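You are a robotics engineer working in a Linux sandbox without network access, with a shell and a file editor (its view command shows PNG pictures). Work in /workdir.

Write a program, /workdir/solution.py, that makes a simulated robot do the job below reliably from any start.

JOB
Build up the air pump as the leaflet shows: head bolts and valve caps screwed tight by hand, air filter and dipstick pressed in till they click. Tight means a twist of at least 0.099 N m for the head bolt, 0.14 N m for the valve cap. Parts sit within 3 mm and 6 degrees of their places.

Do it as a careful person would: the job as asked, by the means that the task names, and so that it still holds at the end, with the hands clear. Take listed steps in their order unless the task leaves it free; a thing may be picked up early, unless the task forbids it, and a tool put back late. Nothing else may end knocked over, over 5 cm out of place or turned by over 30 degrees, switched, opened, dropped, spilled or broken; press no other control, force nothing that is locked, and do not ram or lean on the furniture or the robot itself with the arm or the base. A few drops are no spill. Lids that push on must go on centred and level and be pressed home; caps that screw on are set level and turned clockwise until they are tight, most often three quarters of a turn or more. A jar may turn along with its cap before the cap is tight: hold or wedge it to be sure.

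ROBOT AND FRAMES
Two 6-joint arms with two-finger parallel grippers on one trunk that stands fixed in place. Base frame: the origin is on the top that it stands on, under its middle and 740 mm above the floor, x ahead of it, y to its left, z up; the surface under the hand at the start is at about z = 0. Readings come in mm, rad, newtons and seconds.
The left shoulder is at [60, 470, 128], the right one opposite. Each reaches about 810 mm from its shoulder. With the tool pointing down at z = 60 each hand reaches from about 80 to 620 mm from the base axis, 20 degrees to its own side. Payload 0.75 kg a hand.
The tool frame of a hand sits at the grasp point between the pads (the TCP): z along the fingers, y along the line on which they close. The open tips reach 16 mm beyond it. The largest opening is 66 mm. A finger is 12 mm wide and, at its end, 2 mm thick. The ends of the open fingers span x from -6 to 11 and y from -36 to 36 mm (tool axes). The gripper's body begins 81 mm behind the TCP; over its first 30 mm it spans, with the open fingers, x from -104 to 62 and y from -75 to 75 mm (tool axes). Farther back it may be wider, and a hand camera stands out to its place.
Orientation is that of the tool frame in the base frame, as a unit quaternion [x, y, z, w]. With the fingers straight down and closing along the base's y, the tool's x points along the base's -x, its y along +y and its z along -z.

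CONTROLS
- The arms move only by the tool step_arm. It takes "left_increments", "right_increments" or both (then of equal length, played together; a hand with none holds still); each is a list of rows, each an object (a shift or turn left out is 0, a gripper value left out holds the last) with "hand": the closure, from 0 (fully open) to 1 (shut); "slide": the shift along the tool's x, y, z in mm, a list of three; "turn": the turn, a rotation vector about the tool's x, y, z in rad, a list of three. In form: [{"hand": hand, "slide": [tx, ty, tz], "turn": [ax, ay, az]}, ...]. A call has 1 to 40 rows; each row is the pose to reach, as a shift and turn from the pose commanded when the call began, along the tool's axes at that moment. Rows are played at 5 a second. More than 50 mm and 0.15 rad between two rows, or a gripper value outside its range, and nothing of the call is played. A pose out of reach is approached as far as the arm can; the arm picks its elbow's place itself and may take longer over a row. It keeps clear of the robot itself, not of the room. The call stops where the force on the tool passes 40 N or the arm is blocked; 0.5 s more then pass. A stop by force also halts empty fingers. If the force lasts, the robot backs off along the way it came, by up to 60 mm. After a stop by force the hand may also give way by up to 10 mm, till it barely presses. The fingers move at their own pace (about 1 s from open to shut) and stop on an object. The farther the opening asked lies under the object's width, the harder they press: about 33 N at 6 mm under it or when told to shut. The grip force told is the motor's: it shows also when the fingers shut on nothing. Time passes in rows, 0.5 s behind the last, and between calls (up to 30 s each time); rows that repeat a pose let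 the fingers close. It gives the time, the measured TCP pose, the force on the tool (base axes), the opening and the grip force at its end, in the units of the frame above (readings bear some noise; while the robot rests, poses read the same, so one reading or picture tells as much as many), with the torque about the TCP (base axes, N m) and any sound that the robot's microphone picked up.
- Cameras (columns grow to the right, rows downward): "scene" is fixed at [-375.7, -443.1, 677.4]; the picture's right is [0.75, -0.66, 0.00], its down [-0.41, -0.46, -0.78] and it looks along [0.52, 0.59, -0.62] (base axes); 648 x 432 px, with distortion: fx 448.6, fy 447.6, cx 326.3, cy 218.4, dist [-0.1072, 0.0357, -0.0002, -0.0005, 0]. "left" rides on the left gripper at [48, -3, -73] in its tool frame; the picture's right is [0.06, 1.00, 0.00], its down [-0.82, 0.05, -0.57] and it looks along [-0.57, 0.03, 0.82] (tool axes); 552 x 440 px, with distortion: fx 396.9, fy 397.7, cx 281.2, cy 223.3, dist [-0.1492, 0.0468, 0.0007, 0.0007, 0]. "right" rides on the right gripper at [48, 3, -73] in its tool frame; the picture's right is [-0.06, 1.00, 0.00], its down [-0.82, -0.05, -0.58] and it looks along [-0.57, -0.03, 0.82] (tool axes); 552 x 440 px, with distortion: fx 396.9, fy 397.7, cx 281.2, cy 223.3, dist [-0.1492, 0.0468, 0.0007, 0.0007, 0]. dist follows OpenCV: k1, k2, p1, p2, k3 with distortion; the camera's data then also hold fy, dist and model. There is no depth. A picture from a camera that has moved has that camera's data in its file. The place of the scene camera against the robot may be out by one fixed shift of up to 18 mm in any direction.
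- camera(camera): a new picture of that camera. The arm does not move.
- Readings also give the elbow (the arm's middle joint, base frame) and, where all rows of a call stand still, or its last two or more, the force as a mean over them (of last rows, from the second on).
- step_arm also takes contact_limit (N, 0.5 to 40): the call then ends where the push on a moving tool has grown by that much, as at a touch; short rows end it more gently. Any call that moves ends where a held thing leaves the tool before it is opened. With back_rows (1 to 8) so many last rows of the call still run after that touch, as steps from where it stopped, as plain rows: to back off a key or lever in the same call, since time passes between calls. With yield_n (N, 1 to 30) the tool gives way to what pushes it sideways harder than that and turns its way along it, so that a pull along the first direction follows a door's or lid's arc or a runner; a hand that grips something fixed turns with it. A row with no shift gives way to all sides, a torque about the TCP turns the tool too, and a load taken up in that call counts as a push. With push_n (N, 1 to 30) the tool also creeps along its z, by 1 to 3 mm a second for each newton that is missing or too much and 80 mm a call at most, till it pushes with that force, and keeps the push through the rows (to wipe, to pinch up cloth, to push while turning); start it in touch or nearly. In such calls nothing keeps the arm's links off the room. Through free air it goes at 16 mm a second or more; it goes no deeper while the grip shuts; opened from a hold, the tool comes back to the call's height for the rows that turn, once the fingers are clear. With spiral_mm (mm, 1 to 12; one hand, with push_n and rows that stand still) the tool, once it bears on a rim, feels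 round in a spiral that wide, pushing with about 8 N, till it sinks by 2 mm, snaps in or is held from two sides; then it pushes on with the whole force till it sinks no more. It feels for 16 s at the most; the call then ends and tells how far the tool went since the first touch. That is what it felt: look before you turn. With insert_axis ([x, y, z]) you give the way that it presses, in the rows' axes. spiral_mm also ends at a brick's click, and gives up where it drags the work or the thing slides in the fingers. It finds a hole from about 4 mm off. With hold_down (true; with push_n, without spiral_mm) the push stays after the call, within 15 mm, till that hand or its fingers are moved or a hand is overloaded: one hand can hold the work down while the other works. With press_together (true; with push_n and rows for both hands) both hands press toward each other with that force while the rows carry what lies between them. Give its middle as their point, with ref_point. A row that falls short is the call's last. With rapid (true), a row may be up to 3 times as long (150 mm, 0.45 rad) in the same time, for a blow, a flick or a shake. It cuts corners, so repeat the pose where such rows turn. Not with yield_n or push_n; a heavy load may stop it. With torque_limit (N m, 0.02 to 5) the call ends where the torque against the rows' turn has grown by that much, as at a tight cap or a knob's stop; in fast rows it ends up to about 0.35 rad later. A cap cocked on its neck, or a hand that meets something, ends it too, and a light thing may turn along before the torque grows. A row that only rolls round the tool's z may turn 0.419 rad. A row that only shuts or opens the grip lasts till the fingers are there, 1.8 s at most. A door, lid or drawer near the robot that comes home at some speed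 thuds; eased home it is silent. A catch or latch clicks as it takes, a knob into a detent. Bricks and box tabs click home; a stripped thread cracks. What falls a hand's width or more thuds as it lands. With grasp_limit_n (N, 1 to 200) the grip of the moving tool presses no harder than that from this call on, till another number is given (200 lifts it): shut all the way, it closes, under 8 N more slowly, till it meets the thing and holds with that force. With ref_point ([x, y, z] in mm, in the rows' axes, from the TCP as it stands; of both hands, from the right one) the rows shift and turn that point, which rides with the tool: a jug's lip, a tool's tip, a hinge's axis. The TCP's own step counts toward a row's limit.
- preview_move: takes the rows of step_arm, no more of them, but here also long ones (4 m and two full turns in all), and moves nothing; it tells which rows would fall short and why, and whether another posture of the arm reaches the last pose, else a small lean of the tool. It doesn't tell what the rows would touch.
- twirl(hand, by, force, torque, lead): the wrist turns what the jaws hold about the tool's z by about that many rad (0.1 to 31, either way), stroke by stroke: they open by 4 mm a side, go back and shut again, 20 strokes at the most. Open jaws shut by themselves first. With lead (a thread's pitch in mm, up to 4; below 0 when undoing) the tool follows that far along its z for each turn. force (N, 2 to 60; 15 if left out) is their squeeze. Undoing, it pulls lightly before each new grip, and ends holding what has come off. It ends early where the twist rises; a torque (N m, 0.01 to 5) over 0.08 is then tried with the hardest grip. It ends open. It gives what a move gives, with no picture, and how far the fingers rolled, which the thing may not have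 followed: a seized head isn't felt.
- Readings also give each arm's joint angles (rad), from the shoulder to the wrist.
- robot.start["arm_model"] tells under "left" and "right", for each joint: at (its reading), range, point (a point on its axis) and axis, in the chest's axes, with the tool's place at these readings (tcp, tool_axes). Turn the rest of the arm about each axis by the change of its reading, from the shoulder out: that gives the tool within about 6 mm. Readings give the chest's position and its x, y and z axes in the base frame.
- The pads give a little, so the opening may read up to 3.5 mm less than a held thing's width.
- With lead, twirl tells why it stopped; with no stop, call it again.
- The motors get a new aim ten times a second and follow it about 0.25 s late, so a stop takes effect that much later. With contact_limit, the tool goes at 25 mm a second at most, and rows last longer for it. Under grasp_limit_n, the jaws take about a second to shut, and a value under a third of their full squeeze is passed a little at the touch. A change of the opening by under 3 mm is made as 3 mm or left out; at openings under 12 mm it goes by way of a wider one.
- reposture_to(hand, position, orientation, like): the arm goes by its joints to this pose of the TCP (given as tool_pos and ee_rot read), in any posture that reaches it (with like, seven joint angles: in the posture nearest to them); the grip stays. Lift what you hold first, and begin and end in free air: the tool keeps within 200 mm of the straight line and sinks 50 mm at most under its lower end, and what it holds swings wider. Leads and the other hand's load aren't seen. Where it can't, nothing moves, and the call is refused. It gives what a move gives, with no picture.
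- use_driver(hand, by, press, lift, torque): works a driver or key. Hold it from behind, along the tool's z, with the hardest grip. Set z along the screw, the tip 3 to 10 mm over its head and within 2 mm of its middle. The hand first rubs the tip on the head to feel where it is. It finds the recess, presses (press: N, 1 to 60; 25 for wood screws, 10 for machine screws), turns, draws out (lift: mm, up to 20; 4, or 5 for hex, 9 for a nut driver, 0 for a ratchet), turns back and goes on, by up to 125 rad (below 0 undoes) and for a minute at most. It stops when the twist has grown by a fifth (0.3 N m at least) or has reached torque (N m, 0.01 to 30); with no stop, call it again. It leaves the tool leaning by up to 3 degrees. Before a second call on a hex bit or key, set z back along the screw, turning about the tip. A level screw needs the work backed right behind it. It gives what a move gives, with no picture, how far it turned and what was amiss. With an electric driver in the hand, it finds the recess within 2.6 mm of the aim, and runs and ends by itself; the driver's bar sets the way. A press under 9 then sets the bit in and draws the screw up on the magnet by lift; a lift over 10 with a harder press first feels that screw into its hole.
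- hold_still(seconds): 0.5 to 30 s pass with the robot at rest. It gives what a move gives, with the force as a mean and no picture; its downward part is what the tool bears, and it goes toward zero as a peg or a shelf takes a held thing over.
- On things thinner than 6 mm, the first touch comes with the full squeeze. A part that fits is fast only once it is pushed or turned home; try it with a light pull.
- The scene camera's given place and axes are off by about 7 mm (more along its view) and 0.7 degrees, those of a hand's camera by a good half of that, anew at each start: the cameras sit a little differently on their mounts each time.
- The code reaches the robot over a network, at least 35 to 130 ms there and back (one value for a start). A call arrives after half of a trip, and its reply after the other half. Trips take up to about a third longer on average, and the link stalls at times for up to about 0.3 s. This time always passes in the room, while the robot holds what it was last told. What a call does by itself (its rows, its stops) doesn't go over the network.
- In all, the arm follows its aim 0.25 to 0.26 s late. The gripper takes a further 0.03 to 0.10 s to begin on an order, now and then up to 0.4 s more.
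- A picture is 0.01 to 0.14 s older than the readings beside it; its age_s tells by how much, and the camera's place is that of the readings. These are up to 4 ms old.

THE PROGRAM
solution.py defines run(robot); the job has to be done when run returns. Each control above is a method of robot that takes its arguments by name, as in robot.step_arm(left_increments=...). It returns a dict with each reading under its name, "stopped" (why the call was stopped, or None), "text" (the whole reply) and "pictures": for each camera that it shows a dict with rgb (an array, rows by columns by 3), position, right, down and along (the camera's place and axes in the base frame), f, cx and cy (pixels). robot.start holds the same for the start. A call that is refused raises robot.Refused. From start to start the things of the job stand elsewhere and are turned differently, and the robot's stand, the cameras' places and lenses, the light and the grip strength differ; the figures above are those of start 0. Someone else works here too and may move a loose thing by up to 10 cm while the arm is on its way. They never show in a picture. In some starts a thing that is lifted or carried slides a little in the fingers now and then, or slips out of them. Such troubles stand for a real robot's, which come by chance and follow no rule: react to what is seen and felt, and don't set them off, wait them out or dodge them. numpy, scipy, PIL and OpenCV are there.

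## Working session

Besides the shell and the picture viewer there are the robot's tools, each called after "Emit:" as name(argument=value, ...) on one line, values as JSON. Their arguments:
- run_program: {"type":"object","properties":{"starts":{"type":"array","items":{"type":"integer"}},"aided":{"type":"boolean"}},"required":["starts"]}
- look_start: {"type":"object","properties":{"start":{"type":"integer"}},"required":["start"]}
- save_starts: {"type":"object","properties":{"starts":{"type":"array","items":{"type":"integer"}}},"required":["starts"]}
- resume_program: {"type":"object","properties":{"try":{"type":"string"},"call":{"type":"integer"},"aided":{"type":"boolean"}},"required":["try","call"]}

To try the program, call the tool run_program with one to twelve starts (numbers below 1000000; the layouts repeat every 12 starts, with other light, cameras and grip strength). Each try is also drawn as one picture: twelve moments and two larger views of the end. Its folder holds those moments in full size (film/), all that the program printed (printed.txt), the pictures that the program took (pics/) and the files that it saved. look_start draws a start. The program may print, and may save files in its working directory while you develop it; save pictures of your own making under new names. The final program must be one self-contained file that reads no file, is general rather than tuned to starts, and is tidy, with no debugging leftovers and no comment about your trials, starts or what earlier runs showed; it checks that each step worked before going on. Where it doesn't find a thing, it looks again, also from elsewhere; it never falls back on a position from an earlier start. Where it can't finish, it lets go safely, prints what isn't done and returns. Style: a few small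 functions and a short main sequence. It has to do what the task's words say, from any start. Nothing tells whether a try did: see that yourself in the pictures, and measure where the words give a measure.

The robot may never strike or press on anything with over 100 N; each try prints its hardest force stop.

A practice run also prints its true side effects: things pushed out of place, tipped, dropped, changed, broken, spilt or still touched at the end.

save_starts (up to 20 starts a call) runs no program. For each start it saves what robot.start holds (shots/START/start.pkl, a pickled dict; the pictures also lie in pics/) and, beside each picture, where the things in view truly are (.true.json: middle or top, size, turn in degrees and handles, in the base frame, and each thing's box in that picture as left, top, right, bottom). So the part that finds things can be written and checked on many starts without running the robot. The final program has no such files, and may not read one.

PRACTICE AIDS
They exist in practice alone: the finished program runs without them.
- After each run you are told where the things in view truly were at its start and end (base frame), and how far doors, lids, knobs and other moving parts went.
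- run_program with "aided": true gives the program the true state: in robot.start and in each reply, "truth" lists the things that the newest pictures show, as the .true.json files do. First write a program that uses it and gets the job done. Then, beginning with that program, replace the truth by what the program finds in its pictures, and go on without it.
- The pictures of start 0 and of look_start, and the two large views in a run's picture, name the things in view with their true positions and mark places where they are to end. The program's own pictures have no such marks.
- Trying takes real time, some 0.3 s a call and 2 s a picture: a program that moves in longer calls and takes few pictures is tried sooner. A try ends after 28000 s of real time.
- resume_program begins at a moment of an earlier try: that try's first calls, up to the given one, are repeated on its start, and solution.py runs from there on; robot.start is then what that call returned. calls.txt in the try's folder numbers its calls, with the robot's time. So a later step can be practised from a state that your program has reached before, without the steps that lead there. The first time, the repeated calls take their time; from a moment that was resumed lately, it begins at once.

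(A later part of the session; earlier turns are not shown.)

```bash
cd /workdir && wc -l src/*.py && cat src/a_geometry.py src/c_arm.py
```

```text
  270 src/a_geometry.py
  328 src/b_belief.py
  288 src/c_arm.py
  143 src/d_find.py
  190 src/e_look.py
  291 src/f_handle.py
  204 src/g_job.py
 1714 total
"""Builds up the air pump of the leaflet with two soft arms.

The hand cameras match the edges of the parts' shapes. One Kalman filter
holds the places of all parts together with the errors of both arms and
cameras, so that a held part can be steered against the very hole it goes in.
Lengths are in mm; poses are 4 x 4 matrices.
"""
import collections
import contextlib
import copy
import functools
import itertools

import cv2
import numpy as np
from scipy.spatial import ConvexHull
from scipy.spatial.transform import Rotation

inv, norm = np.linalg.inv, np.linalg.norm
UP = np.array([0., 0., 1.])


class Trouble(Exception):
    """A step did not work out."""


# ---------------------------------------------------------------- geometry

def shift(x=0., y=0., z=0.):
    T = np.eye(4)
    T[:3, 3] = x, y, z
    return T


def twist(d):
    """The pose made of a shift d[:3] and a rotation vector d[3:]."""
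    T = shift(*d[:3])
    T[:3, :3] = cv2.Rodrigues(np.array(d[3:], float))[0]
    return T


def untwist(T):
    return np.r_[T[:3, 3], Rotation.from_matrix(T[:3, :3]).as_rotvec()]


def turn(x=0., y=0., z=0.):
    """A rotation vector in degrees, as a pose."""
    return twist(np.radians([0, 0, 0, x, y, z]))


def carry(T, points):
    return np.asarray(points) @ T[:3, :3].T + T[:3, 3]


def adjoint(T):
    R, p = T[:3, :3], T[:3, 3]
    return np.block([[R, np.cross(p, R.T).T], [np.zeros((3, 3)), R]])


def heading(v):
    return np.degrees(np.arctan2(v[1], v[0]))


def angle(a, b):
    return np.degrees(np.arccos(np.clip(a @ b / norm(a) / norm(b), -1, 1)))


def hand_pose(point, yaw, lean=0., roll=0.):
    """Fingers down, the camera facing yaw; lean swings the fingers that way too."""
    return shift(*point) @ turn(z=yaw) @ turn(y=180 - lean) @ turn(x=roll)


# ------------------------------------------------------------------ shapes
# An edge sample is (point, tangent, radius). With a radius it stands for the
# outline of a cylinder about that line, wherever it is seen from.

def ring(r, z, x=0., y=0., n=24):
    a = (np.arange(n) + .5) * 2 * np.pi / n
    return np.c_[x + r * np.cos(a), y + r * np.sin(a), z + 0 * a, -np.sin(a), np.cos(a), 0 * a, 0 * a]


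def line(a, b, n=8, radius=0.):
    a, b = np.array(a, float), np.array(b, float)
    t = (np.arange(n)[:, None] + .5) / n
    return np.c_[a + (b - a) * t, np.tile((b - a) / norm(b - a), (n, 1)), np.full(n, radius)]


def wall(r, z0, z1, x=0., y=0., n=6):
    return np.vstack([line((x, y, z0), (x, y, z1), n, s * r) for s in (-1, 1)])


def loop(corners, z, n=10, trim=.1):
    p = np.c_[np.array(corners, float), np.full(len(corners), z)]
    return np.vstack([line(a + trim * (b - a), b + trim * (a - b), n) for a, b in zip(p, np.roll(p, -1, 0))])


def carry_edges(T, edges):
    return np.c_[carry(T, edges[:, :3]), edges[:, 3:6] @ T[:3, :3].T, edges[:, 6]]


def rect(x0, x1, y0, y1):
    return [(x0, y0), (x1, y0), (x1, y1), (x0, y1)]


def polygon(r, n=16, x=0., y=0.):
    return [(x + r * np.cos(a), y + r * np.sin(a)) for a in np.arange(n) * 2 * np.pi / n]


def prism(corners, z0, z1):
    return np.array([(x, y, z) for x, y in corners for z in (z0, z1)], float)


def rod(r, z0, z1, x=0., y=0.):
    return prism(polygon(r, 16, x, y), z0, z1)


class Shape:
    """Edges to match, convex lumps that hide things or are in the way, and edges that mark its turn or show from aside only."""

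    def __init__(self, edges, lumps, marks=(), flank=()):
        self.edges, self.marks, self.flank = (np.vstack([np.zeros((0, 7)), *some]) for some in ([*edges, *marks], marks, flank))
        self.lumps = lumps
        hulls = [ConvexHull(v) for v in lumps]
        self.planes = [np.unique(hull.equations.round(4), axis=0) for hull in hulls]
        ribs = [hull.points[list(rib)] for hull in hulls
                for rib in {rib for face in hull.simplices for rib in itertools.combinations(sorted(face), 2)}]
        points = [np.linspace(a, b, int(norm(b - a) / 7) + 2) for a, b in ribs] + [lump.mean(0) for lump in lumps]
        self.cloud = np.unique(np.vstack(points).round(1), axis=0)
        self.low, self.high = self.cloud.min(0), self.cloud.max(0)
        self.middle = (self.low + self.high) / 2
        self.radius = norm(self.cloud - self.middle, axis=1).max()

    def edges_from(self, eye):
        return np.vstack([self.edges, self.flank]) if abs(angle(eye - self.middle, UP) - 90) < 50 else self.edges

    def hides(self, eye, points):
        hidden = np.zeros(len(points), bool)
        for planes in self.planes:
            rate = (points - eye) @ planes[:, :3].T
            t = -(planes[:, :3] @ eye + planes[:, 3] + .3) / np.where(rate == 0, 1e-9, rate)
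            hidden |= np.where(rate < 0, t, 0).max(1).clip(0) < np.where(rate >= 0, t, 1).min(1).clip(max=1)
        return hidden

    def distance(self, points):
        return np.min([(points @ p[:, :3].T + p[:, 3]).max(1) for p in self.planes], axis=0)

    def gap(self, other, T, enough):
        """The room between this shape and another one at T, if it is less than enough."""
        if norm(carry(T, other.middle) - self.middle) < self.radius + other.radius + enough:
            for a, points in ((self, carry(T, other.cloud)), (other, carry(inv(T), self.cloud))):
                points = points[((points > a.low - enough) & (points < a.high + enough)).all(1)]
                enough = a.distance(points).min(initial=enough)
        return enough


DECK, PIN_Z, BARREL_TOP, HEAD_TOP, SEAT_TOP = 58, 82, 108, 128, 136
BOLT_HOLES = [(22, 22), (-22, -22), (-22, 22), (22, -22)]
SEATS = [(0, 48), (0, -48)]
FILLER = (-47, 0, 37)
ALONG_Y = turn(x=-90)


def crankcase_shape():
    eye, pulley = shift(z=PIN_Z) @ ALONG_Y, shift(z=38.2) @ ALONG_Y
    deck, plate = rect(-33, 33, -37, 37), rect(-61.7, 45.4, -61.9, 61.9)
    edges = [ring(3.95, 57, x, y, 14) for x, y in BOLT_HOLES]
    edges += [ring(5.3, 14.5, x, y, 12) for x in (-51.3, 35.3) for y in (-51, 51)]
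    edges += [ring(15.8, 57), loop(deck, DECK, 14), loop(plate, 7, 16, .05),
              ring(11.1, 37.1, -47, n=20), ring(4.8, 37.1, -47, n=12),
              carry_edges(eye, np.vstack([ring(8.4, -5.9, n=16), ring(8.4, 5.9, n=16), wall(8.4, -5, 5, n=3)])),
              carry_edges(pulley, np.vstack([ring(26.8, 47.9, n=28), ring(26.8, 63, n=28)]))]
    lumps = [prism(deck, 0, 56.8), prism(rect(-36, 36, -44, 42), 0, 40), prism(plate, 0, 7), rod(11.1, 0, 37.1, -47),
             carry(eye, rod(8.4, -5.9, 5.9)), prism(rect(-7, 7, -5, 5), 50, 75), carry(pulley, rod(26.8, 47.9, 63))]
    return Shape(edges, lumps)


def piston_shape():
    a = (np.arange(16) + .5) * np.pi / 8
    x, z = 6.3 * np.cos(a), 16.9 + 6.3 * np.sin(a)
    holes = [np.c_[x, s * np.sqrt(18 ** 2 - x * x), z, -np.sin(a), 0 * a, np.cos(a), 0 * a] for s in (-1, 1)]
    rings = [ring(r, z, n=32) for r, z in ((16.8, 34), (18, 32.4), (18, 30), (18, 25.2), (18, .7))]
    return Shape(rings + [wall(18, 1, 32, n=8)], [rod(18, .7, 32.4)], holes)


def barrel_shape():
    side = rect(-28.9, 28.9, -28.9, 28.9)
    edges = [ring(4.25, z, x, y, 14) for x, y in BOLT_HOLES for z in (1, 49)] + [ring(2.8, 1, x, n=14) for x in (-24, 24)]
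    edges += [ring(21.4, 50, n=32), ring(18, 49, n=32), ring(18, 1, n=32), loop(side, 49.9, 12), loop(side, .5, 12)]
    fins = [loop(side, z + 6.2 * k, 4) for z in (8.2, 11.8) for k in range(6)]
    fins += [wall(4, z, z + 6, x, y, 4) for x, y in rect(-24.9, 24.9, -24.9, 24.9) for z in (1, 43.5)]
    return Shape(edges, [prism(side, 1.2, 48.8)], [ring(1.5, 56, x, n=10) for x in (-24, 24)], fins)


def head_shape():
    side = [(29, -29), (29, 29), (8.8, 61.4), (-8.8, 61.4), (-29, 29), (-29, -29), (-8.8, -61.4), (8.8, -61.4)]
    edges = [ring(4.2, 19.2, x, y, 14) for x, y in BOLT_HOLES]
    edges += [ring(r, 28, x, y, 20) for x, y in SEATS for r in (10.1, 7.7)]
    edges += [ring(6.9, 19.8, n=20), loop(side, 19.8, 8), loop(side, .3, 5)]
    collar = np.stack([polygon(7.9, 8), polygon(10.3, 8)], axis=1)
    walls = [prism(np.vstack([collar[k - 1], collar[k]]) + seat, 0, 28) for seat in SEATS for k in range(8)]
    return Shape(edges, [prism(side, 0, 19)] + walls)


def bolt_shape():
    head = polygon(7.5, 6)
    edges = [loop(head, 103.9, 4), loop(head, 83.5, 4), wall(3.5, 2, 83, n=20), ring(3.2, .3, n=12)]
    edges += [line((x, y, 85), (x, y, 103), 5) for x, y in head]
    return Shape(edges, [prism(head, 83.5, 103.9), rod(3.5, 0, 84)])


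def leaflet_shape():
    face = np.array([(0, -210, 0), (0, 210, 0), (134, 210, 265), (134, -210, 265)])
    return Shape([line(a, b, 30) for a, b in zip(face, np.roll(face, -1, 0))],
                 [np.vstack([face, face[:2] + (193, 0, 0)]) * (1, 1.07, 1)])


def tabs(end, screw):
    """The strip and the two screws that fix a holder to the bench."""
    return [prism(rect(-12, 12, -end, end), 0, 3), rod(5, 0, 6.5, 0, screw), rod(5, 0, 6.5, 0, -screw)]


def finger_shape(opening):
    edges, lumps = [], []
    for s in (-1, 1):
        def at(x, y, z):
            return np.array([x, s * (opening / 2 + y), z])
        front, back, nail = at(8.6, 0, 16), at(-1.3, -.1, 15.7), at(8.6, 1.5, 16)
        heel, knuckle = at(-14.3, 3.5, -20), at(15.7, 17.5, -20)
        edges += [line(.85 * front + .15 * back, .1 * front + .9 * back, 6),
                  line(.94 * back + .06 * heel, 1.2 * heel - .2 * back, 12),
                  line(.9 * nail + .1 * knuckle, .2 * nail + .8 * knuckle, 12)]
        middle = [heel, knuckle, at(15.7, 3.5, -20), at(-14.3, 17.5, -20)]
        lumps += [np.array([front, back, nail, at(-1.3, 1.5, 15.7)] + middle),
                  np.array(middle + [at(x, y, z) for x in (-23, 22) for y in (6, 38) for z in (-42, -70)])]
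    return Shape(edges, lumps)


@functools.lru_cache(None)
def gripper_shape(opening):
    body = [prism(rect(-22, 22, -75, 75), -111, -81), prism(rect(20, 62, -10, 10), -100, -70),
            prism(rect(-104, -25, -22, 22), -165, -100), prism(polygon(33, 8), -240, -100)]
    return Shape([], finger_shape(opening).lumps + body)


SHAPES = {
    'crankcase': crankcase_shape(),
    'piston': piston_shape(),
    'piston pin': Shape([ring(4, z, n=12) for z in (-15, 15)] + [ring(4.87, z, n=16) for z in (-14.2, 14.2)]
                        + [wall(4.87, -14, 14, n=14)], [rod(4.87, -14.3, 14.3)]),
    'barrel': barrel_shape(),
    'head': head_shape(),
    'head bolt': bolt_shape(),
    'valve': Shape([ring(6.35, z, n=28) for z in (0, 14)] + [ring(7.5, z) for z in (1.4, 12.5)] + [wall(7.05, 5, 9, n=3)],
                   [rod(7.5, 11.5, 12.5), rod(7.05, 1, 13), rod(7.5, 1.4, 3)]),
    'valve spring': Shape([ring(7.25, 15), ring(5.4, 15), ring(7.25, .2), ring(5.4, 0), wall(7.1, 0, 14)], [rod(7.25, 0, 14.5)]),
    'valve cap': Shape([ring(r, z, n=32) for r, z in ((13.5, 22), (15, 20), (14.8, 6.3), (14.5, .9), (12.4, 0))]
                       + [wall(15, 7, 19, n=8)], [rod(14.8, 6.5, 20), rod(14.5, .9, 7)]),
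    'air filter': Shape([ring(r, z, n=32) for r, z in ((19.9, 60), (21.9, 57.1), (21.9, 55.7), (20.7, 41.4), (21.9, 38.2))]
                        + [wall(8.6, 16, 32)],
                        [rod(21.9, 55.7, 57.1), rod(20.4, 41, 59), rod(21.9, 38.2, 41), rod(8.6, 0, 38)]),
    'dipstick': Shape([ring(8.15, 43), ring(10.1, 39.4), ring(10.1, 27.7), wall(10.1, 28, 38)],
                      [rod(10.1, 27.7, 39.4), rod(8.5, 39, 42), rod(2, 0, 28)],
                      flank=[wall(2, 1, 16), wall(4.85, 20, 25, n=3), ring(9.5, 26)]),
    'mast': Shape([], [rod(46, 0, 52), rod(38, 0, 110), carry(shift(z=100) @ turn(y=-21), prism(polygon(25, 8), 0, 400))]),
    'leaflet': leaflet_shape(),
    'unseen': Shape([], [np.array([(x, y, z) for x, z in ((0, 0), (134, 270), (200, 0)) for y in (-310, 310)])]),
    'rack': Shape([], [prism(rect(-16, 16, -22, 22), 0, 28), *tabs(42, 30)]),
    'stand': Shape([], [prism(rect(-18, 18, -22, 22), 0, 28), *tabs(42, 30)]),
    'cradle': Shape([], [prism(rect(-12, 12, -7, 7), 0, 15.5), prism(rect(-9, 9, -7, 7), 0, 18.5), *tabs(29, 18.5)]),
}


# -------------------------------------------------------------------- arms

def blend(a, b, t):
    """The pose a share t of the way from a to b."""
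    T = a @ twist(t * untwist(inv(a) @ b))
    T[:3, 3] = (1 - t) * a[:3, 3] + t * b[:3, 3]
    return T


def facing(T):
    return heading(T[:3, 1]) - 90


def toward(T, point, length):
    """A level step of that length from the pose toward the point."""
    way = (point - T[:3, 3]) * (1, 1, 0)
    return length * way / norm(way)


class Arm:
    """An arm with its hand camera. It is given true poses, and turns them into the robot's own."""
    WANDER, MARGINS = spread(.4, .15), np.array([.1, .1, .22, .1, .08, .12])

    def __init__(self, bench, side):
        self.bench, self.side, self.sign = bench, side, 1 if side == 'left' else -1
        self.held, self.source, self.snapped = None, None, False
        start, belief = bench.robot.start, bench.belief
        picture = Picture(start['pictures'][side])
        self.base = Frame(belief, sigma=spread((4, 4, 1.5), (.15, .15, 0)))
        self.joints = Joints(belief, self.base, start['arm_model'][side], start[side + '_tool_pos'])
        self.tool = Frame(belief, self.joints, sigma=self.WANDER)
        self.mount = inv(self.joints.end) @ picture.read_pose
        self.camera = Frame(belief, self.tool, self.mount, spread((3.5, 3.5, 7), .45))
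        self.fingers, self.grip = Frame(belief, self.tool), Frame(belief, self.tool)
        self.note(start)
        self.aim = self.sent = self.read
        self.way, self.widest = np.zeros(6), self.opening
        self.view(picture).track(self.fingers)

    def note(self, reply):
        T = shift(*reply[self.side + '_tool_pos'])
        T[:3, :3] = Rotation.from_quat(reply[self.side + '_ee_rot']).as_matrix()
        self.opening = reply[self.side + '_opening']
        self.snapped |= any(sound in reply.get('text', '').partition('heard')[2] for sound in ('snap', 'click'))
        self.force, self.moment = np.array(reply[self.side + '_ft_force']), np.array(reply[self.side + '_moment'])
        self.follow(T, np.array(reply[self.side + '_joint angles'])[Joints.USED])

    def follow(self, read, near):
        q = self.joints.inverse(read, near)
        q = near if q is None else q
        keep = np.exp(-norm(q - self.joints.read) / .5)
        self.read, self.joints.read = read, q
        self.joints.correct(0)
        self.tool.local = twist(keep * untwist(self.tool.local))
        self.tool.fade(keep, self.WANDER)

    def view(self, picture):
        self.fingers.shape = finger_shape(self.opening)
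        return View(picture, self.camera, self.bench.things + [self.fingers])

    def look(self):
        picture = Picture(self.bench.robot.camera(camera=self.side)['pictures'][self.side])
        self.follow(picture.read_pose @ inv(self.mount), self.joints.read)
        return self.view(picture)

    def viewpoint(self, point, yaw, lean, distance):
        """The tool pose from which the point shows just clear of the fingertips."""
        T = hand_pose((0, 0, 0), yaw, lean)
        return shift(*(point - carry(T @ self.mount, distance * np.array([0, -.2, .98])))) @ T

    def rows(self, aims, opening=None):
        hand = {} if opening is None else {'hand': float(np.clip(1 - opening / self.widest, 0, 1))}
        steps = [untwist(inv(self.sent) @ T) for T in aims]
        for last, step in zip(steps, steps[1:]):
            if norm(step[3:] - last[3:]) > np.pi:
                step[3:] *= 1 - 2 * np.pi / norm(step[3:])
        return {self.side + '_increments': [dict(slide=d[:3].tolist(), turn=d[3:].tolist(), **hand) for d in steps]}

    def lead(self, aims):
        """The poses to send: shoulder and elbow are led by what their friction holds back."""
        q, poses = self.joints.inverse(self.aim, self.joints.read), []
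        for T in aims:
            last, q = q, self.joints.inverse(T, q)
            if q is None:
                raise Trouble(f'the {self.side} arm is at the end of its reach')
            self.way = (self.way + (q - last) / np.radians(.06)).clip(-1, 1)
            friction = np.radians([0, norm((T[:3, 3] - self.joints.points[0])[:2]) / 720, .35, 0, .15, 0])
            poses.append(self.joints.forward(q + self.way * friction)[0])
        return poses

    def play(self, aims, opening=None, **options):
        poses = self.lead(aims)
        reply = self.bench.robot.step_arm(**self.rows(poses, opening), **options)
        self.note(reply)
        done = not reply['stopped'] and 'out of reach' not in reply['text']
        self.aim, self.sent, self.way = (aims[-1], poses[-1], self.way) if done else (self.read, self.read, 0 * self.way)
        if self.held and ('left the tool' in reply['text'] or self.opening < 3):
            part, self.held = self.held, None
            self.bench.lose(part, 'has slipped out')
        return done

    def settle(self):
        """Takes the pose reached as the one aimed at, which cancels sag and drift."""
        self.aim, self.sent = self.read, self.read @ inv(self.aim) @ self.sent

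    def relax(self):
        self.play([self.read])

    def open(self, opening, force=200):
        self.play([self.aim] * 2, opening, grasp_limit_n=force)

    def nudge(self, move, about=np.zeros(3), pace=1., **options):
        """Shifts the aim by move[:3] and turns it by move[3:] about a point, both in base axes."""
        pivot, move = shift(*(about + self.aim[:3, 3] - self.tool.pose[:3, 3])), np.pad(move, (0, 6 - len(move)))
        count = int(min(max(norm(move[:3]) / pace, norm(move[3:]) / .05), 39)) + 1
        return self.play([pivot @ twist(move * (k + 1) / count) @ inv(pivot) @ self.aim for k in range(count)], **options)

    def roll(self, degrees, pace=23., **options):
        count = int(abs(degrees) / pace) + 1
        return self.play([self.aim @ turn(z=degrees * (k + 1) / count) for k in range(count)], **options)

    def swing(self, T):
        """Where the arm points for T, and how far from there the hand is turned."""
        ahead = heading(T[:3, 3] * (1, 1, 0) - self.joints.points[0])
        return np.array([ahead, (facing(T) - ahead + 180) % 360 - 180])

    def between(self, a, b):
        """Poses that lead gently from a to b."""
        yaws = self.swing(a).sum(), self.swing(b).sum()
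        flat = [shift(*T[:3, 3]) @ turn(z=-yaw) @ shift(*-T[:3, 3]) @ T for T, yaw in zip((a, b), yaws)]
        spin = abs(yaws[1] - yaws[0]) + np.degrees(norm(untwist(inv(flat[0]) @ flat[1])[3:]))
        count = int(max(norm(b[:3, 3] - a[:3, 3]) / 22, spin / 4.5)) + 2
        poses = []
        for t in (1 - np.cos(np.linspace(0, np.pi, count + 1)[1:])) / 2:
            T = blend(*flat, t)
            T[:3, :3] = turn(z=yaws[0] + t * (yaws[1] - yaws[0]))[:3, :3] @ T[:3, :3]
            poses.append(T)
        return poses

    def angles(self, T):
        """The joint readings that put the tool truly at T, or None if it is out of reach."""
        joints = self.joints
        waist, roll = joints.rest[::5] + joints.axes[::5, 2] * np.radians(self.swing(T) - self.swing(joints.end))
        q = joints.inverse(inv(self.base.pose) @ T, np.array([waist, .3, 1.2, 0, 1.6, roll]))
        centres = joints.limits.mean(1)
        leeway = np.maximum(np.ptp(joints.limits, axis=1) / 2 - self.MARGINS, np.abs(joints.read - centres) + .02)
        if q is None or (np.abs(q - joints.offsets - centres) > leeway).any():
            return None
        return q - joints.offsets

    def aims(self, poses):
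        """What to command for these true poses, or None if one is out of reach."""
        angles = [self.angles(T) for T in poses]
        if any(q is None for q in angles):
            return None
        return [self.joints.forward(q)[0] for q in angles]

    def allows(self, poses):
        aims = self.aims(poses)
        if aims is None:
            return False
        return 'every row' in self.bench.robot.preview_move(**self.rows(aims[::-(len(aims) // 30 + 1)][::-1]))['text']

    def room(self, T, opening, without=(), enough=15.):
        """How much room the hand and its load have at T, from the things and from the top."""
        hand = gripper_shape(round(opening))
        heights = carry(T, hand.cloud)[:, 2]
        room = min(enough, heights[hand.cloud[:, 2] < -15].min(), 8 * (heights.min() + 1))
        room = self.bench.room(hand, T, (self.held, *without), room)
        if self.held:
            room = self.bench.room(self.held.shape, T @ inv(self.tool.pose) @ self.held.pose, (self.held, *without), room)
        return room

    def ways(self, start, goal):
        """Stops between two poses: none, then over the top, also round the shoulder, clear of the trunk or upright."""
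        yield []
        for upright, clear, height, detour in itertools.product((False, True), (0, 80), (110, 160, 210, 260, 300), (0, .5)):
            a, b = (shift(*toward(T, np.array([-70, 0, 0]), -clear * (norm(T[:2, 3]) < 200))) @
                    shift(z=max(height - T[2, 3], 0)) @ T for T in (start, goal))
            c, d = (hand_pose(T[:3, 3], facing(T)) if upright else T for T in (a, b))
            line = self.between(c, d)
            half = line[len(line) // 2]
            yield [a, c, shift(detour * (150 - half[0, 3])) @ half, d, b] if detour else [a, c, d, b]

    def route(self, goal, opening):
        """The poses of the first way to the goal that keeps clear, or else of the best one."""
        start, opening, best = self.tool.pose, max(opening, self.opening), (-8, None)
        ends = [(self.room(T, opening), T[:3, 3]) for T in (start, goal)]
        for way in self.ways(start, goal):
            stops = [start, *way, goal]
            poses = [T for a, b in zip(stops, stops[1:]) if not np.allclose(a, b) for T in self.between(a, b)] or [goal]
            slack = min(self.room(T, opening) - min(13, *(room - 2 + norm(T[:3, 3] - end) / 8 for room, end in ends))
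                        for T in poses[1::2] + [goal])
            if slack > best[0] and self.allows(poses):
                best = slack, poses
                if slack >= 0:
                    break
        if best[1] is None:
            raise Trouble(f'the {self.side} hand finds no clear way')
        return best[1]

    def travel(self, goal, opening=None):
        self.settle()
        aims = self.aims(self.route(goal, opening or 0))
        for first in range(0, len(aims), 22):
            if not self.play(aims[first:first + 22], opening):
                raise Trouble(f'the {self.side} hand was stopped on its way')

    def reaches(self, T):
        """Whether the robot would go to T from above, and a little nearer to its shoulder and trunk as well."""
        way = self.between(self.tool.pose, shift(z=max(190 - T[2, 3], 0)) @ T)[::-5][::-1]
        return self.allows(way + [shift(*toward(T, place, 7)) @ T for place in (self.joints.points[0], np.zeros(3))] + [T])

    def align(self, frame, goal, within=.8):
        """Brings a frame on the tool to a goal close by, in free air."""
        self.settle()
        for _ in range(6):
            move = np.r_[(goal - frame.pose)[:3, 3], untwist(goal @ inv(frame.pose))[3:]]
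            if norm(move[:3]) < within and norm(move[3:]) < within / 65:
                break
            self.nudge(.7 * move, frame.pose[:3, 3], pace=3)
            if norm(self.force) > 15:
                return self.relax()

    def feed(self, frame, goal, axis=-UP, step=3., push=7., longest=10., force=20.):
        """Steers a frame on the tool along the axis to its goal; gives how far short it was held up."""
        self.settle()
        for _ in range(80):
            now = frame.pose
            miss = goal[:3, 3] - now[:3, 3]
            ahead = miss @ axis
            aside = miss - ahead * axis
            if ahead < .3:
                break
            lag, against = (self.aim - self.read)[:3, 3] @ axis, -self.force @ axis
            if lag > push + 8 * (against < 5) or against > force:
                self.relax()
                break
            stride = min(np.clip(ahead / 2.5, step, longest), ahead + .2)
            move = np.r_[.6 * (aside - aside.clip(-.25, .25)) + stride * axis, .4 * untwist(goal @ inv(now))[3:]]
            if not self.nudge(move, now[:3, 3], pace=max(stride, step) / 2.5):
                break
        return ahead

    def back_off(self, distance, axis=UP):
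        """Moves along the axis by the distance, or as far as the arm reaches."""
        while distance > 0 and self.angles(shift(*distance * axis) @ self.tool.pose) is None:
            distance -= 5
        self.nudge(distance * axis, pace=6)


class Bench:
    """All that is known of the robot and of the things on the bench."""

    def __init__(self, robot):
        self.robot, self.belief, self.things = robot, Belief(), []
        self.lost, self.tried = collections.defaultdict(list), []
        self.add('mast', shift())
        self.add('unseen', shift(255))
        self.pump = self.add('crankcase', shift(z=-1000))
        self.arms = [Arm(self, 'right'), Arm(self, 'left')]

    def add(self, name, pose, sigma=np.zeros(6), parent=None):
        self.things.append(Frame(self.belief, parent, pose, sigma, name))
        return self.things[-1]

    def forget(self, part):
        self.things = [thing for thing in self.things if part not in (thing, thing.parent)]

    def lose(self, part, how='is not where it was'):
        self.lost[part.name].append(middle(part))
        self.forget(part)
        raise Trouble(f'the {part.name} {how}')

    def all(self, *names):
        return [thing for thing in self.things if thing.name in names]

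    def nearest_first(self, thing):
        return sorted(self.arms, key=lambda arm: -arm.sign * thing.pose[1, 3])

    def room(self, shape, T, without, enough):
        back = inv(T)
        for thing in self.things:
            if thing not in without:
                enough = shape.gap(thing.shape, back @ thing.pose, enough)
        return enough
```

```bash
cd /workdir && cat src/f_handle.py
```

```text
# ---------------------------------------------------------------- handling

def grips_at(height, depth=0, yaws=range(0, 360, 15), leans=(0, 10, -10, 20, -20, 30)):
    """Grips (cost, tool pose) that put a point of the part's axis on the pads, at a depth beyond the TCP."""
    return [(0, hand_pose((0, 0, height), yaw, lean) @ shift(-3.5, 0, -depth)) for yaw in yaws for lean in leans]


def take(bench, part, grips, width, base, places, rise, spare=6, force=200, without=()):
    """Picks up a part so that it can come from rise to one of its places on the base; gives the arm and that place."""
    choices = [(cost, [base.pose @ place @ G, shift(*rise) @ base.pose @ place @ G], G, place)
               for cost, G in grips if is_handy(part.pose @ G) for place in places]
    arm, place = pick_up(bench, part, choices, width, spare, force, without)
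    if not arm:
        if not any(thing.parent is part for thing in bench.things):
            turn_over(bench, part)
        raise Trouble(f'the {part.name} lay awkwardly')
    return arm, place


def is_handy(T):
    """Whether a tool pose comes from above, with the fingertips more or less side by side."""
    return tilt(T) > 124 and abs(T[2, 1]) < .45


def pick_up(bench, part, choices, width, spare, force, without=()):
    """Picks up a part by the best of the choices (cost, later tool poses, grip, place); gives the arm and the place."""
    def with_grasps(holders):
        for cost, poses, G, place in choices:
            T = part.pose @ G
            failures = sum(norm(untwist(inv(T) @ other) / spread(20, 25)) < 1 for other in bench.tried)
            if holders or failures < 2:
                yield cost + 10 * failures, [T, before(T, 55), *poses], G, place

    holders = [thing for thing in bench.things if thing.parent is part]
    choices = list(with_grasps(holders))
    for arm in bench.nearest_first(part):
        opening = min(width + 2 * spare, arm.widest)
        choice = choose(make_way(arm), choices, opening, [part, *holders, *without])
        if choice:
            bench.tried.append(choice[1][0])
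            grasp(arm, part, choice[2], width, opening, force)
            return arm, choice[3]
    return None, None


def before(T, distance):
    """A tool pose on the way to T; the last 25 mm of that way are straight down."""
    return shift(z=25) @ T @ shift(z=25 - distance)


def grasp(arm, part, G, width, opening, force):
    for distance in (55, 25):
        arm.travel(before(part.pose @ G, distance), arm.widest)
        if not arm.look().track(part, jump=(part, level_spread(part.pose, 2, 3))):
            arm.bench.lose(part)
    arm.open(opening)
    short = arm.feed(arm.tool, part.pose @ G, step=2, force=10)
    if short > 4:
        raise Trouble(f'the fingers do not get to the {part.name}')
    for back in (0, 2, 4):
        arm.look().track(part)
        arm.align(arm.tool, shift(z=max(short, 0)) @ part.pose @ G @ shift(back), 1.3)
        arm.open(0, force)
        if abs(arm.opening + 1.5 - width) < 4:
            break
        arm.open(opening)
    else:
        raise Trouble(f'the fingers missed the {part.name}')
    for holder in [thing for thing in arm.bench.things if thing.parent is part]:
        holder.put(None, holder.pose, np.zeros(6))
    arm.held, arm.source, hold = part, part.pose, inv(arm.tool.pose) @ part.pose
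    arm.grip.put(arm.tool, shift(y=-carry(hold, part.shape.middle)[1]), spread((1, .4, .7), (1, 2, 2)))
    part.put(arm.grip, hold, np.zeros(6))
    arm.feed(arm.tool, shift(z=30) @ arm.tool.pose, UP, step=4, push=15)


def check_hold(arm, strict=True):
    """Looks how the part lies in the fingers, and where the pump is."""
    view = arm.look()
    arm.grip.loosen(spread((.5, .05, .5), (.1, 1, .1)))
    if not view.track(arm.held, jump=(arm.grip, spread((3, 0, 3), (1, 6, 1)))):
        raise Trouble(f'the {arm.held.name} has slipped')
    track_all(view, arm.bench, strict)


def insert(arm, base, place, mouth, hover, axis=-UP, aside=0., step=2., push=7.):
    """Steers the held part along the axis to its place on the base; it begins to enter at mouth before that."""
    part, arm.snapped = arm.held, False

    def goal(before):
        return shift(*-before * axis) @ base.pose @ place

    for _ in range(4):
        arm.travel(shift(aside) @ goal(mouth + hover) @ inv(part.pose) @ arm.tool.pose)
        for before in (hover / 2, 3):
            check_hold(arm)
            arm.feed(part, goal(mouth + before), axis)
        check_hold(arm)
        arm.align(part, goal(mouth + 3))
        arm.feed(part, goal(-2), axis, step, push, longest=step)
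        arm.bench.pump.loosen(level_spread(shift(), .2, .1))
        with contextlib.suppress(Trouble):
            check_hold(arm)
        if (goal(0) - part.pose)[:3, 3] @ axis < 2:
            return
        arm.feed(part, goal(mouth + 10), -axis, push=15)
    raise Trouble(f'the {part.name} does not go in')


def press(arm, base, place):
    """Presses the held part home till it clicks."""
    arm.settle()
    for _ in range(16):
        if arm.snapped or not arm.nudge(np.r_[.6 * (base.pose @ place - arm.held.pose)[:2, 3], -3]):
            break
    arm.relax()
    if not arm.snapped:
        raise Trouble(f'the {arm.held.name} does not click in')


def let_go(arm, base, rest, spare=6, away=UP):
    """Opens the fingers and backs off; the part should come to this rest on the base."""
    part, pump, arm.held = arm.held, arm.bench.pump, None
    part.put(pump, inv(pump.pose) @ base.pose @ rest, spread(.7, 1.5))
    arm.relax()
    arm.open(arm.opening + 2 * spare)
    arm.back_off(35, away)
    return part


def sits(arm, part, wanted, play=2.5):
    """Whether the part has this pose on the pump, seen from up to three sides; None if it does not show at all."""
    verdict = None
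    for yaw in (None, 50, -50):
        view = arm.look() if yaw is None else look_at(arm, middle(part), 150, arm.swing(part.pose)[0] + yaw, 5)
        track_pump(view, arm.bench, part)
        if view.track(part, jump=(part, spread(4, (6, 6, 10)))):
            verdict = norm(carry(part.local - wanted, part.shape.middle)) < play and angle(part.local[:3, 2], wanted[:3, 2]) < 4
            if verdict:
                break
    return verdict


def confirm(arm, part, play=2.5):
    """Makes sure that the part has come to rest where it should; if not, it counts as loose again."""
    verdict = sits(arm, part, part.local, play)
    if verdict is None:
        arm.bench.lose(part)
    if not verdict:
        part.put(None, part.pose, spread(1, 2))
        raise Trouble(f'the {part.name} does not sit right')


def screw(bench, part, height, width, torque, seated, push=0, lift=0):
    """Runs a bolt or cap down stroke by stroke with a light grip, twists it tight and checks its height."""
    arm, stiff, reached = make_way(bench.nearest_first(bench.pump)[0]), part.local[2, 3] < seated + .5, 0

    def over(above, along=0):
        return hand_pose(carry(part.pose, (0, 0, height + above)), arm.swing(part.pose)[0] + 155) @ shift(along)

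    arm.travel(over(28), width + 8)
    for _ in range(14):
        track_all(arm.look(), bench, True)
        arm.feed(arm.tool, over(0, -3 * stiff), step=4)
        arm.align(arm.tool, over(0, -3 * stiff), 1.3)
        if stiff:
            reached = tighten(arm, part, torque)
            stiff = reached > .1
        else:
            arm.open(0, 12)
            if push:
                arm.nudge(-push * UP, pace=2)
            stiff = not arm.roll(310, 23 if part.local[2, 3] > seated + 2 else 10, torque_limit=.08)
        gripped = arm.opening > 3
        arm.relax()
        arm.open(width + 8)
        bench.pump.loosen(level_spread(shift(), .5, .5))
        part.local[2, 3] = max(part.local[2, 3] - 1.1, seated)
        part.loosen(spread((.2, .2, 1.2), (.3, .3, 30)))
        if reached > torque or not gripped:
            break
        if lift:
            arm.back_off(lift)
        arm.roll(arm.swing(arm.tool.pose)[1] - 155)
    arm.back_off(35)
    if reached <= torque or not sits(arm, part, shift(z=seated - part.local[2, 3]) @ part.local):
        raise Trouble(f'the {part.name} is not screwed home')


def tighten(arm, part, torque):
    """Grips hard, bears down so that the pump stays put, and twists in small steps; gives the torque reached."""
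    arm.open(0)
    arm.relax()
    arm.nudge(-3 * UP)
    twists, most = [0, 0], 0
    while most <= torque and len(twists) < 46 and arm.opening > 3:
        if not arm.nudge(np.radians([0, 0, 0, 0, 0, -1.5]), part.pose[:3, 3]):
            break
        twists.append(-arm.moment @ arm.read[:3, 2])
        most = max(most, np.mean(twists[-3:]))
    return most


def set_down(arm, place):
    """Puts the held part on the bench."""
    part = arm.held
    arm.travel(shift(z=30) @ place @ inv(part.pose) @ arm.tool.pose)
    check_hold(arm, False)
    arm.align(part, shift(z=15) @ place)
    arm.feed(part, shift(z=-.3) @ place, step=2, push=3, force=10)
    arm.held = None
    part.put(None, place, level_spread(place, 3, 5))
    arm.relax()
    arm.open(arm.opening + 12)
    arm.back_off(45)


def free_spots(bench, part):
    """Roomy places near the middle of either side of the bench; the pin can only be fitted from the right."""
    def room(T):
        return bench.room(part.shape, T, [part], 80)

    for sign in (-1,) if part.name == 'piston pin' else (-1, 1):
        spots = [shift(x, y * sign) for x in range(20, 201, 20) for y in range(100, 301, 20)
                 if np.hypot(x, y) > 140 and np.hypot(x - 60, y - 470) > 210]
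        spots = sorted((T for T in spots if room(T) > 20), key=lambda T: norm(T - shift(110, 180 * sign)) / 5 - room(T))
        for _ in range(3):
            yield from spots[:1]
            spots = [T for T in spots if norm(T - spots[0]) > 70]


def workable_tilt(part):
    """Parts that come in a holder can be taken as they lie; the others have to stand upright."""
    return 90 if KINDS[part.name].holder else 0


def moves(part, spots, by_ends):
    """The choices for taking a part by its sides or its ends, and setting it down as near to a workable tilt as may be."""
    kind, on_side = KINDS[part.name], 70 if part.name == 'head' else 90
    pitches = (90, -90) if by_ends else (0, on_side, -on_side, 180)
    for yaw, pitch, lean in itertools.product(kind.sides, pitches, (-60, -40, -20, 0, 25, 50, 70)):
        rest = on_top(part.shape, turn(y=pitch) @ turn(z=-yaw))

        def grip(facing, leaning):
            return hand_pose(carry(rest, (0, 0, kind.waist)), facing, leaning) @ shift(-3.5, 0, kind.reach - 16)

        T = grip(90 * by_ends, lean)
        next_grips = [grip(90 - pitch, -40), grip(90 + pitch, 35)] if abs(pitch) == 90 else []
        if is_handy(part.pose @ inv(rest) @ T) and abs(pitch) >= workable_tilt(part):
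            for spot in spots:
                yield abs(pitch), [spot @ pose for pose in (T, shift(z=45) @ T, *next_grips)], inv(rest) @ T, spot @ rest


def turn_over(bench, part):
    """Moves a part to a free spot, and turns it by up to a quarter turn on the way."""
    spots, length = [T for spot in free_spots(bench, part) for T in spins(spot, 30)], np.ptp(part.shape.edges[:, 2])
    for spare, by_ends in itertools.product((6, 3), (False, True)[:1 + (length < 40)]):
        arm, place = pick_up(bench, part, moves(part, spots, by_ends), length if by_ends else KINDS[part.name].width,
                             spare, 200 if part.shape.radius > 30 else 14)
        if arm:
            set_down(arm, place)
            if not examine(bench, part):
                bench.lose(part)
            return
    raise Trouble(f'no hand has room to take the {part.name}')


def inspect(bench, name):
    """Gives the nearer arm and a loose part of that name, which it first turns over if it has fallen."""
    find_parts(bench)
    part = next(part for part in bench.all(name) if part.parent is None)
    bench.things.append(bench.things.pop(bench.things.index(part)))
    for _ in range(5):
        arm = look_closely(bench, part)
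        if tilt(part.pose) < workable_tilt(part) + 9:
            return arm, part
        turn_over(bench, part)
    raise Trouble(f'the {name} does not stay upright')


def clear(*arms):
    """Frees the hands after trouble: what they still hold goes back to where it came from."""
    for arm in arms:
        arm.relax()
        if arm.held:
            arm.back_off(40)
            set_down(arm, arm.source)
        elif arm.room(arm.tool.pose, arm.widest) < 15:
            arm.back_off(45)
```

```bash
cd /workdir && cat src/g_job.py
```

```text
# ----------------------------------------------------------------- the job

def set_up(bench):
    park(*bench.arms)
    scene = Picture(bench.robot.camera(camera='scene')['pictures']['scene'])
    find_pump(bench)
    for arm in bench.arms:
        calibrate(arm)
    find_leaflet(bench, scene)


def fit_piston(bench):
    arm, piston = inspect(bench, 'piston')
    for yaw in (-90, -30, -150, 30):
        view = look_at(arm, middle(piston), 150, yaw * arm.sign, 20)
        view.track(piston)
        facing_us = shift(*piston.pose[:3, 3]) @ turn(z=heading((view.camera.pose - piston.pose)[:, 3]) + 90)
        if turn_by_marks(view, piston, spins(facing_us, 3, 90)):
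            break
    else:
        raise Trouble("the piston's bore does not show")
    grips = [(6 * G[1, 1] ** 2, G) for _, G in grips_at(34)]
    arm, place = take(bench, piston, grips, 36, bench.pump, spins(shift(z=PIN_Z - 16.9), 180), 70 * UP, spare=8, force=18)
    insert(arm, bench.pump, place, 25, 45)
    confirm(arm, let_go(arm, bench.pump, place))


def start_pin(bench):
    """Sets the pin into the piston as far as the fingers let it go."""
    pump, piston = bench.pump, bench.all('piston')[0]
    arm, pin = inspect(bench, 'piston pin')
    for yaw, lean in ((60, 20), (90, 35)):
        track_all(look_at(arm, carry(pump.pose, (0, -10, PIN_Z)), 150, heading(pump.pose[:, 0]) + yaw, lean), bench)
    ways = [T @ turn(x=-90) @ turn(z=-90 - heading(pin.pose[2])) for T in spins(shift(), 180)]
    grips = [(abs(lean - 30) / 2, inv(way) @ hand_pose((0, -9.5, z), 90, lean) @ shift(1.3, 0, -16))
             for lean, z in ((15, -1.6), (20, -3), (25, -3), (30, -3), (35, -3)) for way in ways]
    axis = pump.pose[:3, 1]
    arm, place = take(bench, pin, grips, 9.8, pump, [shift(0, -12.5, PIN_Z) @ way for way in ways], -55 * axis, spare=8)
    insert(arm, pump, place, 20.5, 35, axis, step=1.5, push=4)
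    piston.loosen(spread(.3, 1))
    confirm(arm, let_go(arm, pump, shift(y=1) @ place, away=-axis), play=6)


def push_pin(bench):
    """Pushes the pin on to the middle with the shut fingertips."""
    pump, pin, arm = bench.pump, bench.all('piston pin')[0], make_way(bench.arms[0])
    axis = pump.pose[:3, 1]

    def tips_at(y):
        return pump.pose @ hand_pose((0, y, PIN_Z - 2), 90, 45) @ shift(1.3, 0, -16)

    arm.travel(tips_at(-55))
    track_all(arm.look(), bench)
    arm.open(0, 10)
    short = arm.feed(arm.tool, tips_at(-16.4), axis, step=2, push=8, longest=4)
    arm.nudge(-30 * axis, pace=3)
    pin.put(pump, shift(0, -short, PIN_Z) @ ALONG_Y, spread((.2, .2, 1), .1))
    track_all(look_at(arm, carry(pump.pose, (0, -15, PIN_Z)), 130, heading(axis), 40), bench)
    if short > 2:
        raise Trouble('the piston pin sticks out')


def fit_barrel(bench):
    arm, barrel = inspect(bench, 'barrel')
    if not any(turn_by_marks(view, barrel, spins(barrel.pose, 90, 180))
               for view in (look_at(arm, middle(barrel), 170, lean=lean) for lean in (-15, 0, 15)) if view.track(barrel)):
        raise Trouble("the barrel's dowels do not show")
    arm, place = take(bench, barrel, grips_at(46, yaws=range(0, 360, 90)), 58, bench.pump, spins(shift(z=DECK), 180), 90 * UP)
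    insert(arm, bench.pump, place, 41, 48)
    confirm(arm, let_go(arm, bench.pump, place))


def fit_head(bench):
    _, head = inspect(bench, 'head')
    arm, place = take(bench, head, grips_at(19, yaws=(90, 270)), 58, bench.pump, spins(shift(z=BARREL_TOP), 180), 70 * UP)
    insert(arm, bench.pump, place, 6, 64)
    confirm(arm, let_go(arm, bench.pump, place))


def on_head(bench, x, y, z):
    """The head, and the place on it that has these coordinates on the pump."""
    head = bench.all('head')[0]
    return head, shift(*np.sign(head.local[0, 0]) * np.array([x, y]), z - BARREL_TOP)


def mounted_at(bench, name, x, y):
    return min(bench.all(name), key=lambda part: norm(middle(part)[:2] - carry(bench.pump.pose, (x, y, 0))[:2]))


def set_bolt(bench, hole):
    _, bolt = inspect(bench, 'head bolt')
    head, place = on_head(bench, *hole, 58)
    grips = grips_at(95, 0, range(0, 360, 60), (0, 4, -8, -14, -20, -28)) + grips_at(92, 13.5, ROUND, (-58, -65, -72))
    aside = 15 * np.sign(hole[0])
    arm, place = take(bench, bolt, grips, 13, head, spins(place, 20), (aside, 0, 108))
    insert(arm, head, place, 70, 26, aside=aside, step=3)
    confirm(arm, let_go(arm, head, place @ shift(z=-4)))


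def screw_bolt(bench, hole):
    screw(bench, mounted_at(bench, 'head bolt', *hole), 107, 15, .16, 46)


def drop_in(bench, name, seat, height, rest, force):
    """Lets a valve or spring slide into its seat."""
    _, part = inspect(bench, name)
    head, place = on_head(bench, *seat, SEAT_TOP - height + 7)
    arm, place = take(bench, part, grips_at(height, 13), 15, head, spins(place), 30 * UP, force=force, without=[head])
    insert(arm, head, place, height - 7, 25)
    return arm, let_go(arm, head, place @ shift(z=rest - BARREL_TOP - place[2, 3]), 4)


def brass_in_seat(view, valve):
    """Whether it is more yellow down where the valve belongs than on the seat's rim."""
    T, picture = inv(view.camera.pose) @ valve.pose, view.picture
    inner, rim = view.shown(valve, T, ring(4, 14))[2], picture.outline(carry_edges(T, ring(9, 23)))[1]
    return len(inner) > 3 and picture.yellowness(inner) > picture.yellowness(rim) + .18


def fit_valve(bench, seat):
    arm, valve = drop_in(bench, 'valve', seat, 10.5, 113, 14)
    views = (look_at(eye, middle(valve), 140, lean=lean) for eye in bench.nearest_first(valve) for lean in (-12, -25))
    if not any(brass_in_seat(track_all(view, bench), valve) for view in itertools.chain([arm.look()], views)):
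        confirm(arm, valve)


def fit_spring(bench, seat):
    confirm(*drop_in(bench, 'valve spring', seat, 11.5, 127, 10))


def set_cap(bench, seat):
    _, cap = inspect(bench, 'valve cap')
    head, place = on_head(bench, *seat, 133.5)
    arm, place = take(bench, cap, grips_at(16, 12), 30, head, spins(place), 40 * UP, spare=4, force=14)
    insert(arm, head, place, 8.5, 26, step=1.5)
    confirm(arm, let_go(arm, head, place, 4))


def screw_cap(bench, seat):
    screw(bench, mounted_at(bench, 'valve cap', *seat), 30, 29.5, .21, 129, push=4, lift=10)


def fit_filter(bench):
    _, part = inspect(bench, 'air filter')
    head, place = on_head(bench, 0, 0, 118.5)
    arm, place = take(bench, part, grips_at(50, 4, leans=range(-50, 51, 10)), 43, head, spins(place), 45 * UP)
    insert(arm, head, place, 9.5, 35)
    press(arm, head, place)
    let_go(arm, head, place)


def stand_up(bench, dipstick):
    """Puts the dipstick back in its stand, since no grip on it as it lies has room at the filler."""
    stand = bench.all('stand')[0]
    grips = grips_at(35, 9, ROUND, (-50, -58, -65, -72, 50, 60))
    arm, place = take(bench, dipstick, grips, 20, stand, spins(shift(z=4)), 50 * UP, force=14, without=[stand])
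    insert(arm, stand, place, 26, 22)
    let_go(arm, stand, place).put(None, stand.pose @ place, spread(2, 3))
    stand.put(dipstick, inv(place), np.zeros(6))
    look_closely(bench, dipstick)


def fit_dipstick(bench):
    _, part = inspect(bench, 'dipstick')
    if tilt(part.pose) > 45 and bench.all('stand'):
        stand_up(bench, part)
    grips = grips_at(36, 11, leans=range(15, 60, 5))
    arm, place = take(bench, part, grips, 20, bench.pump, spins(shift(*FILLER[:2], 12.5), 10), 45 * UP, spare=4)
    insert(arm, bench.pump, place, 24.5, 18)
    press(arm, bench.pump, place)
    let_go(arm, bench.pump, place, 4)


STEPS = [(set_up,), (fit_piston,), (start_pin,), (push_pin,), (fit_barrel,), (fit_head,),
         *itertools.product((set_bolt, screw_bolt), BOLT_HOLES),
         *itertools.product((fit_valve, fit_spring, set_cap, screw_cap), SEATS),
         (fit_filter,), (fit_dipstick,)]


def attempt(bench, step, *args):
    """Does a step; after trouble it frees the hands, looks anew and tries again. Tells whether it worked."""
    bench.tried.clear()
    for try_no in range(8):
        try:
            if try_no:
                clear(*bench.arms)
                find_pump(bench)
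            step(bench, *args)
            return True
        except (Trouble, bench.robot.Refused) as trouble:
            print(f'{step.__name__}: {trouble}')
    return False


def run(robot):
    bench, to_do = Bench(robot), list(STEPS)
    while to_do and attempt(bench, *to_do[0]):
        to_do.pop(0)
    with contextlib.suppress(Trouble, robot.Refused):
        clear(*bench.arms)
        park(*bench.arms)
    print('Not done: ' + ', '.join(step[0].__name__ for step in to_do) if to_do else 'The pump is built up.')
```

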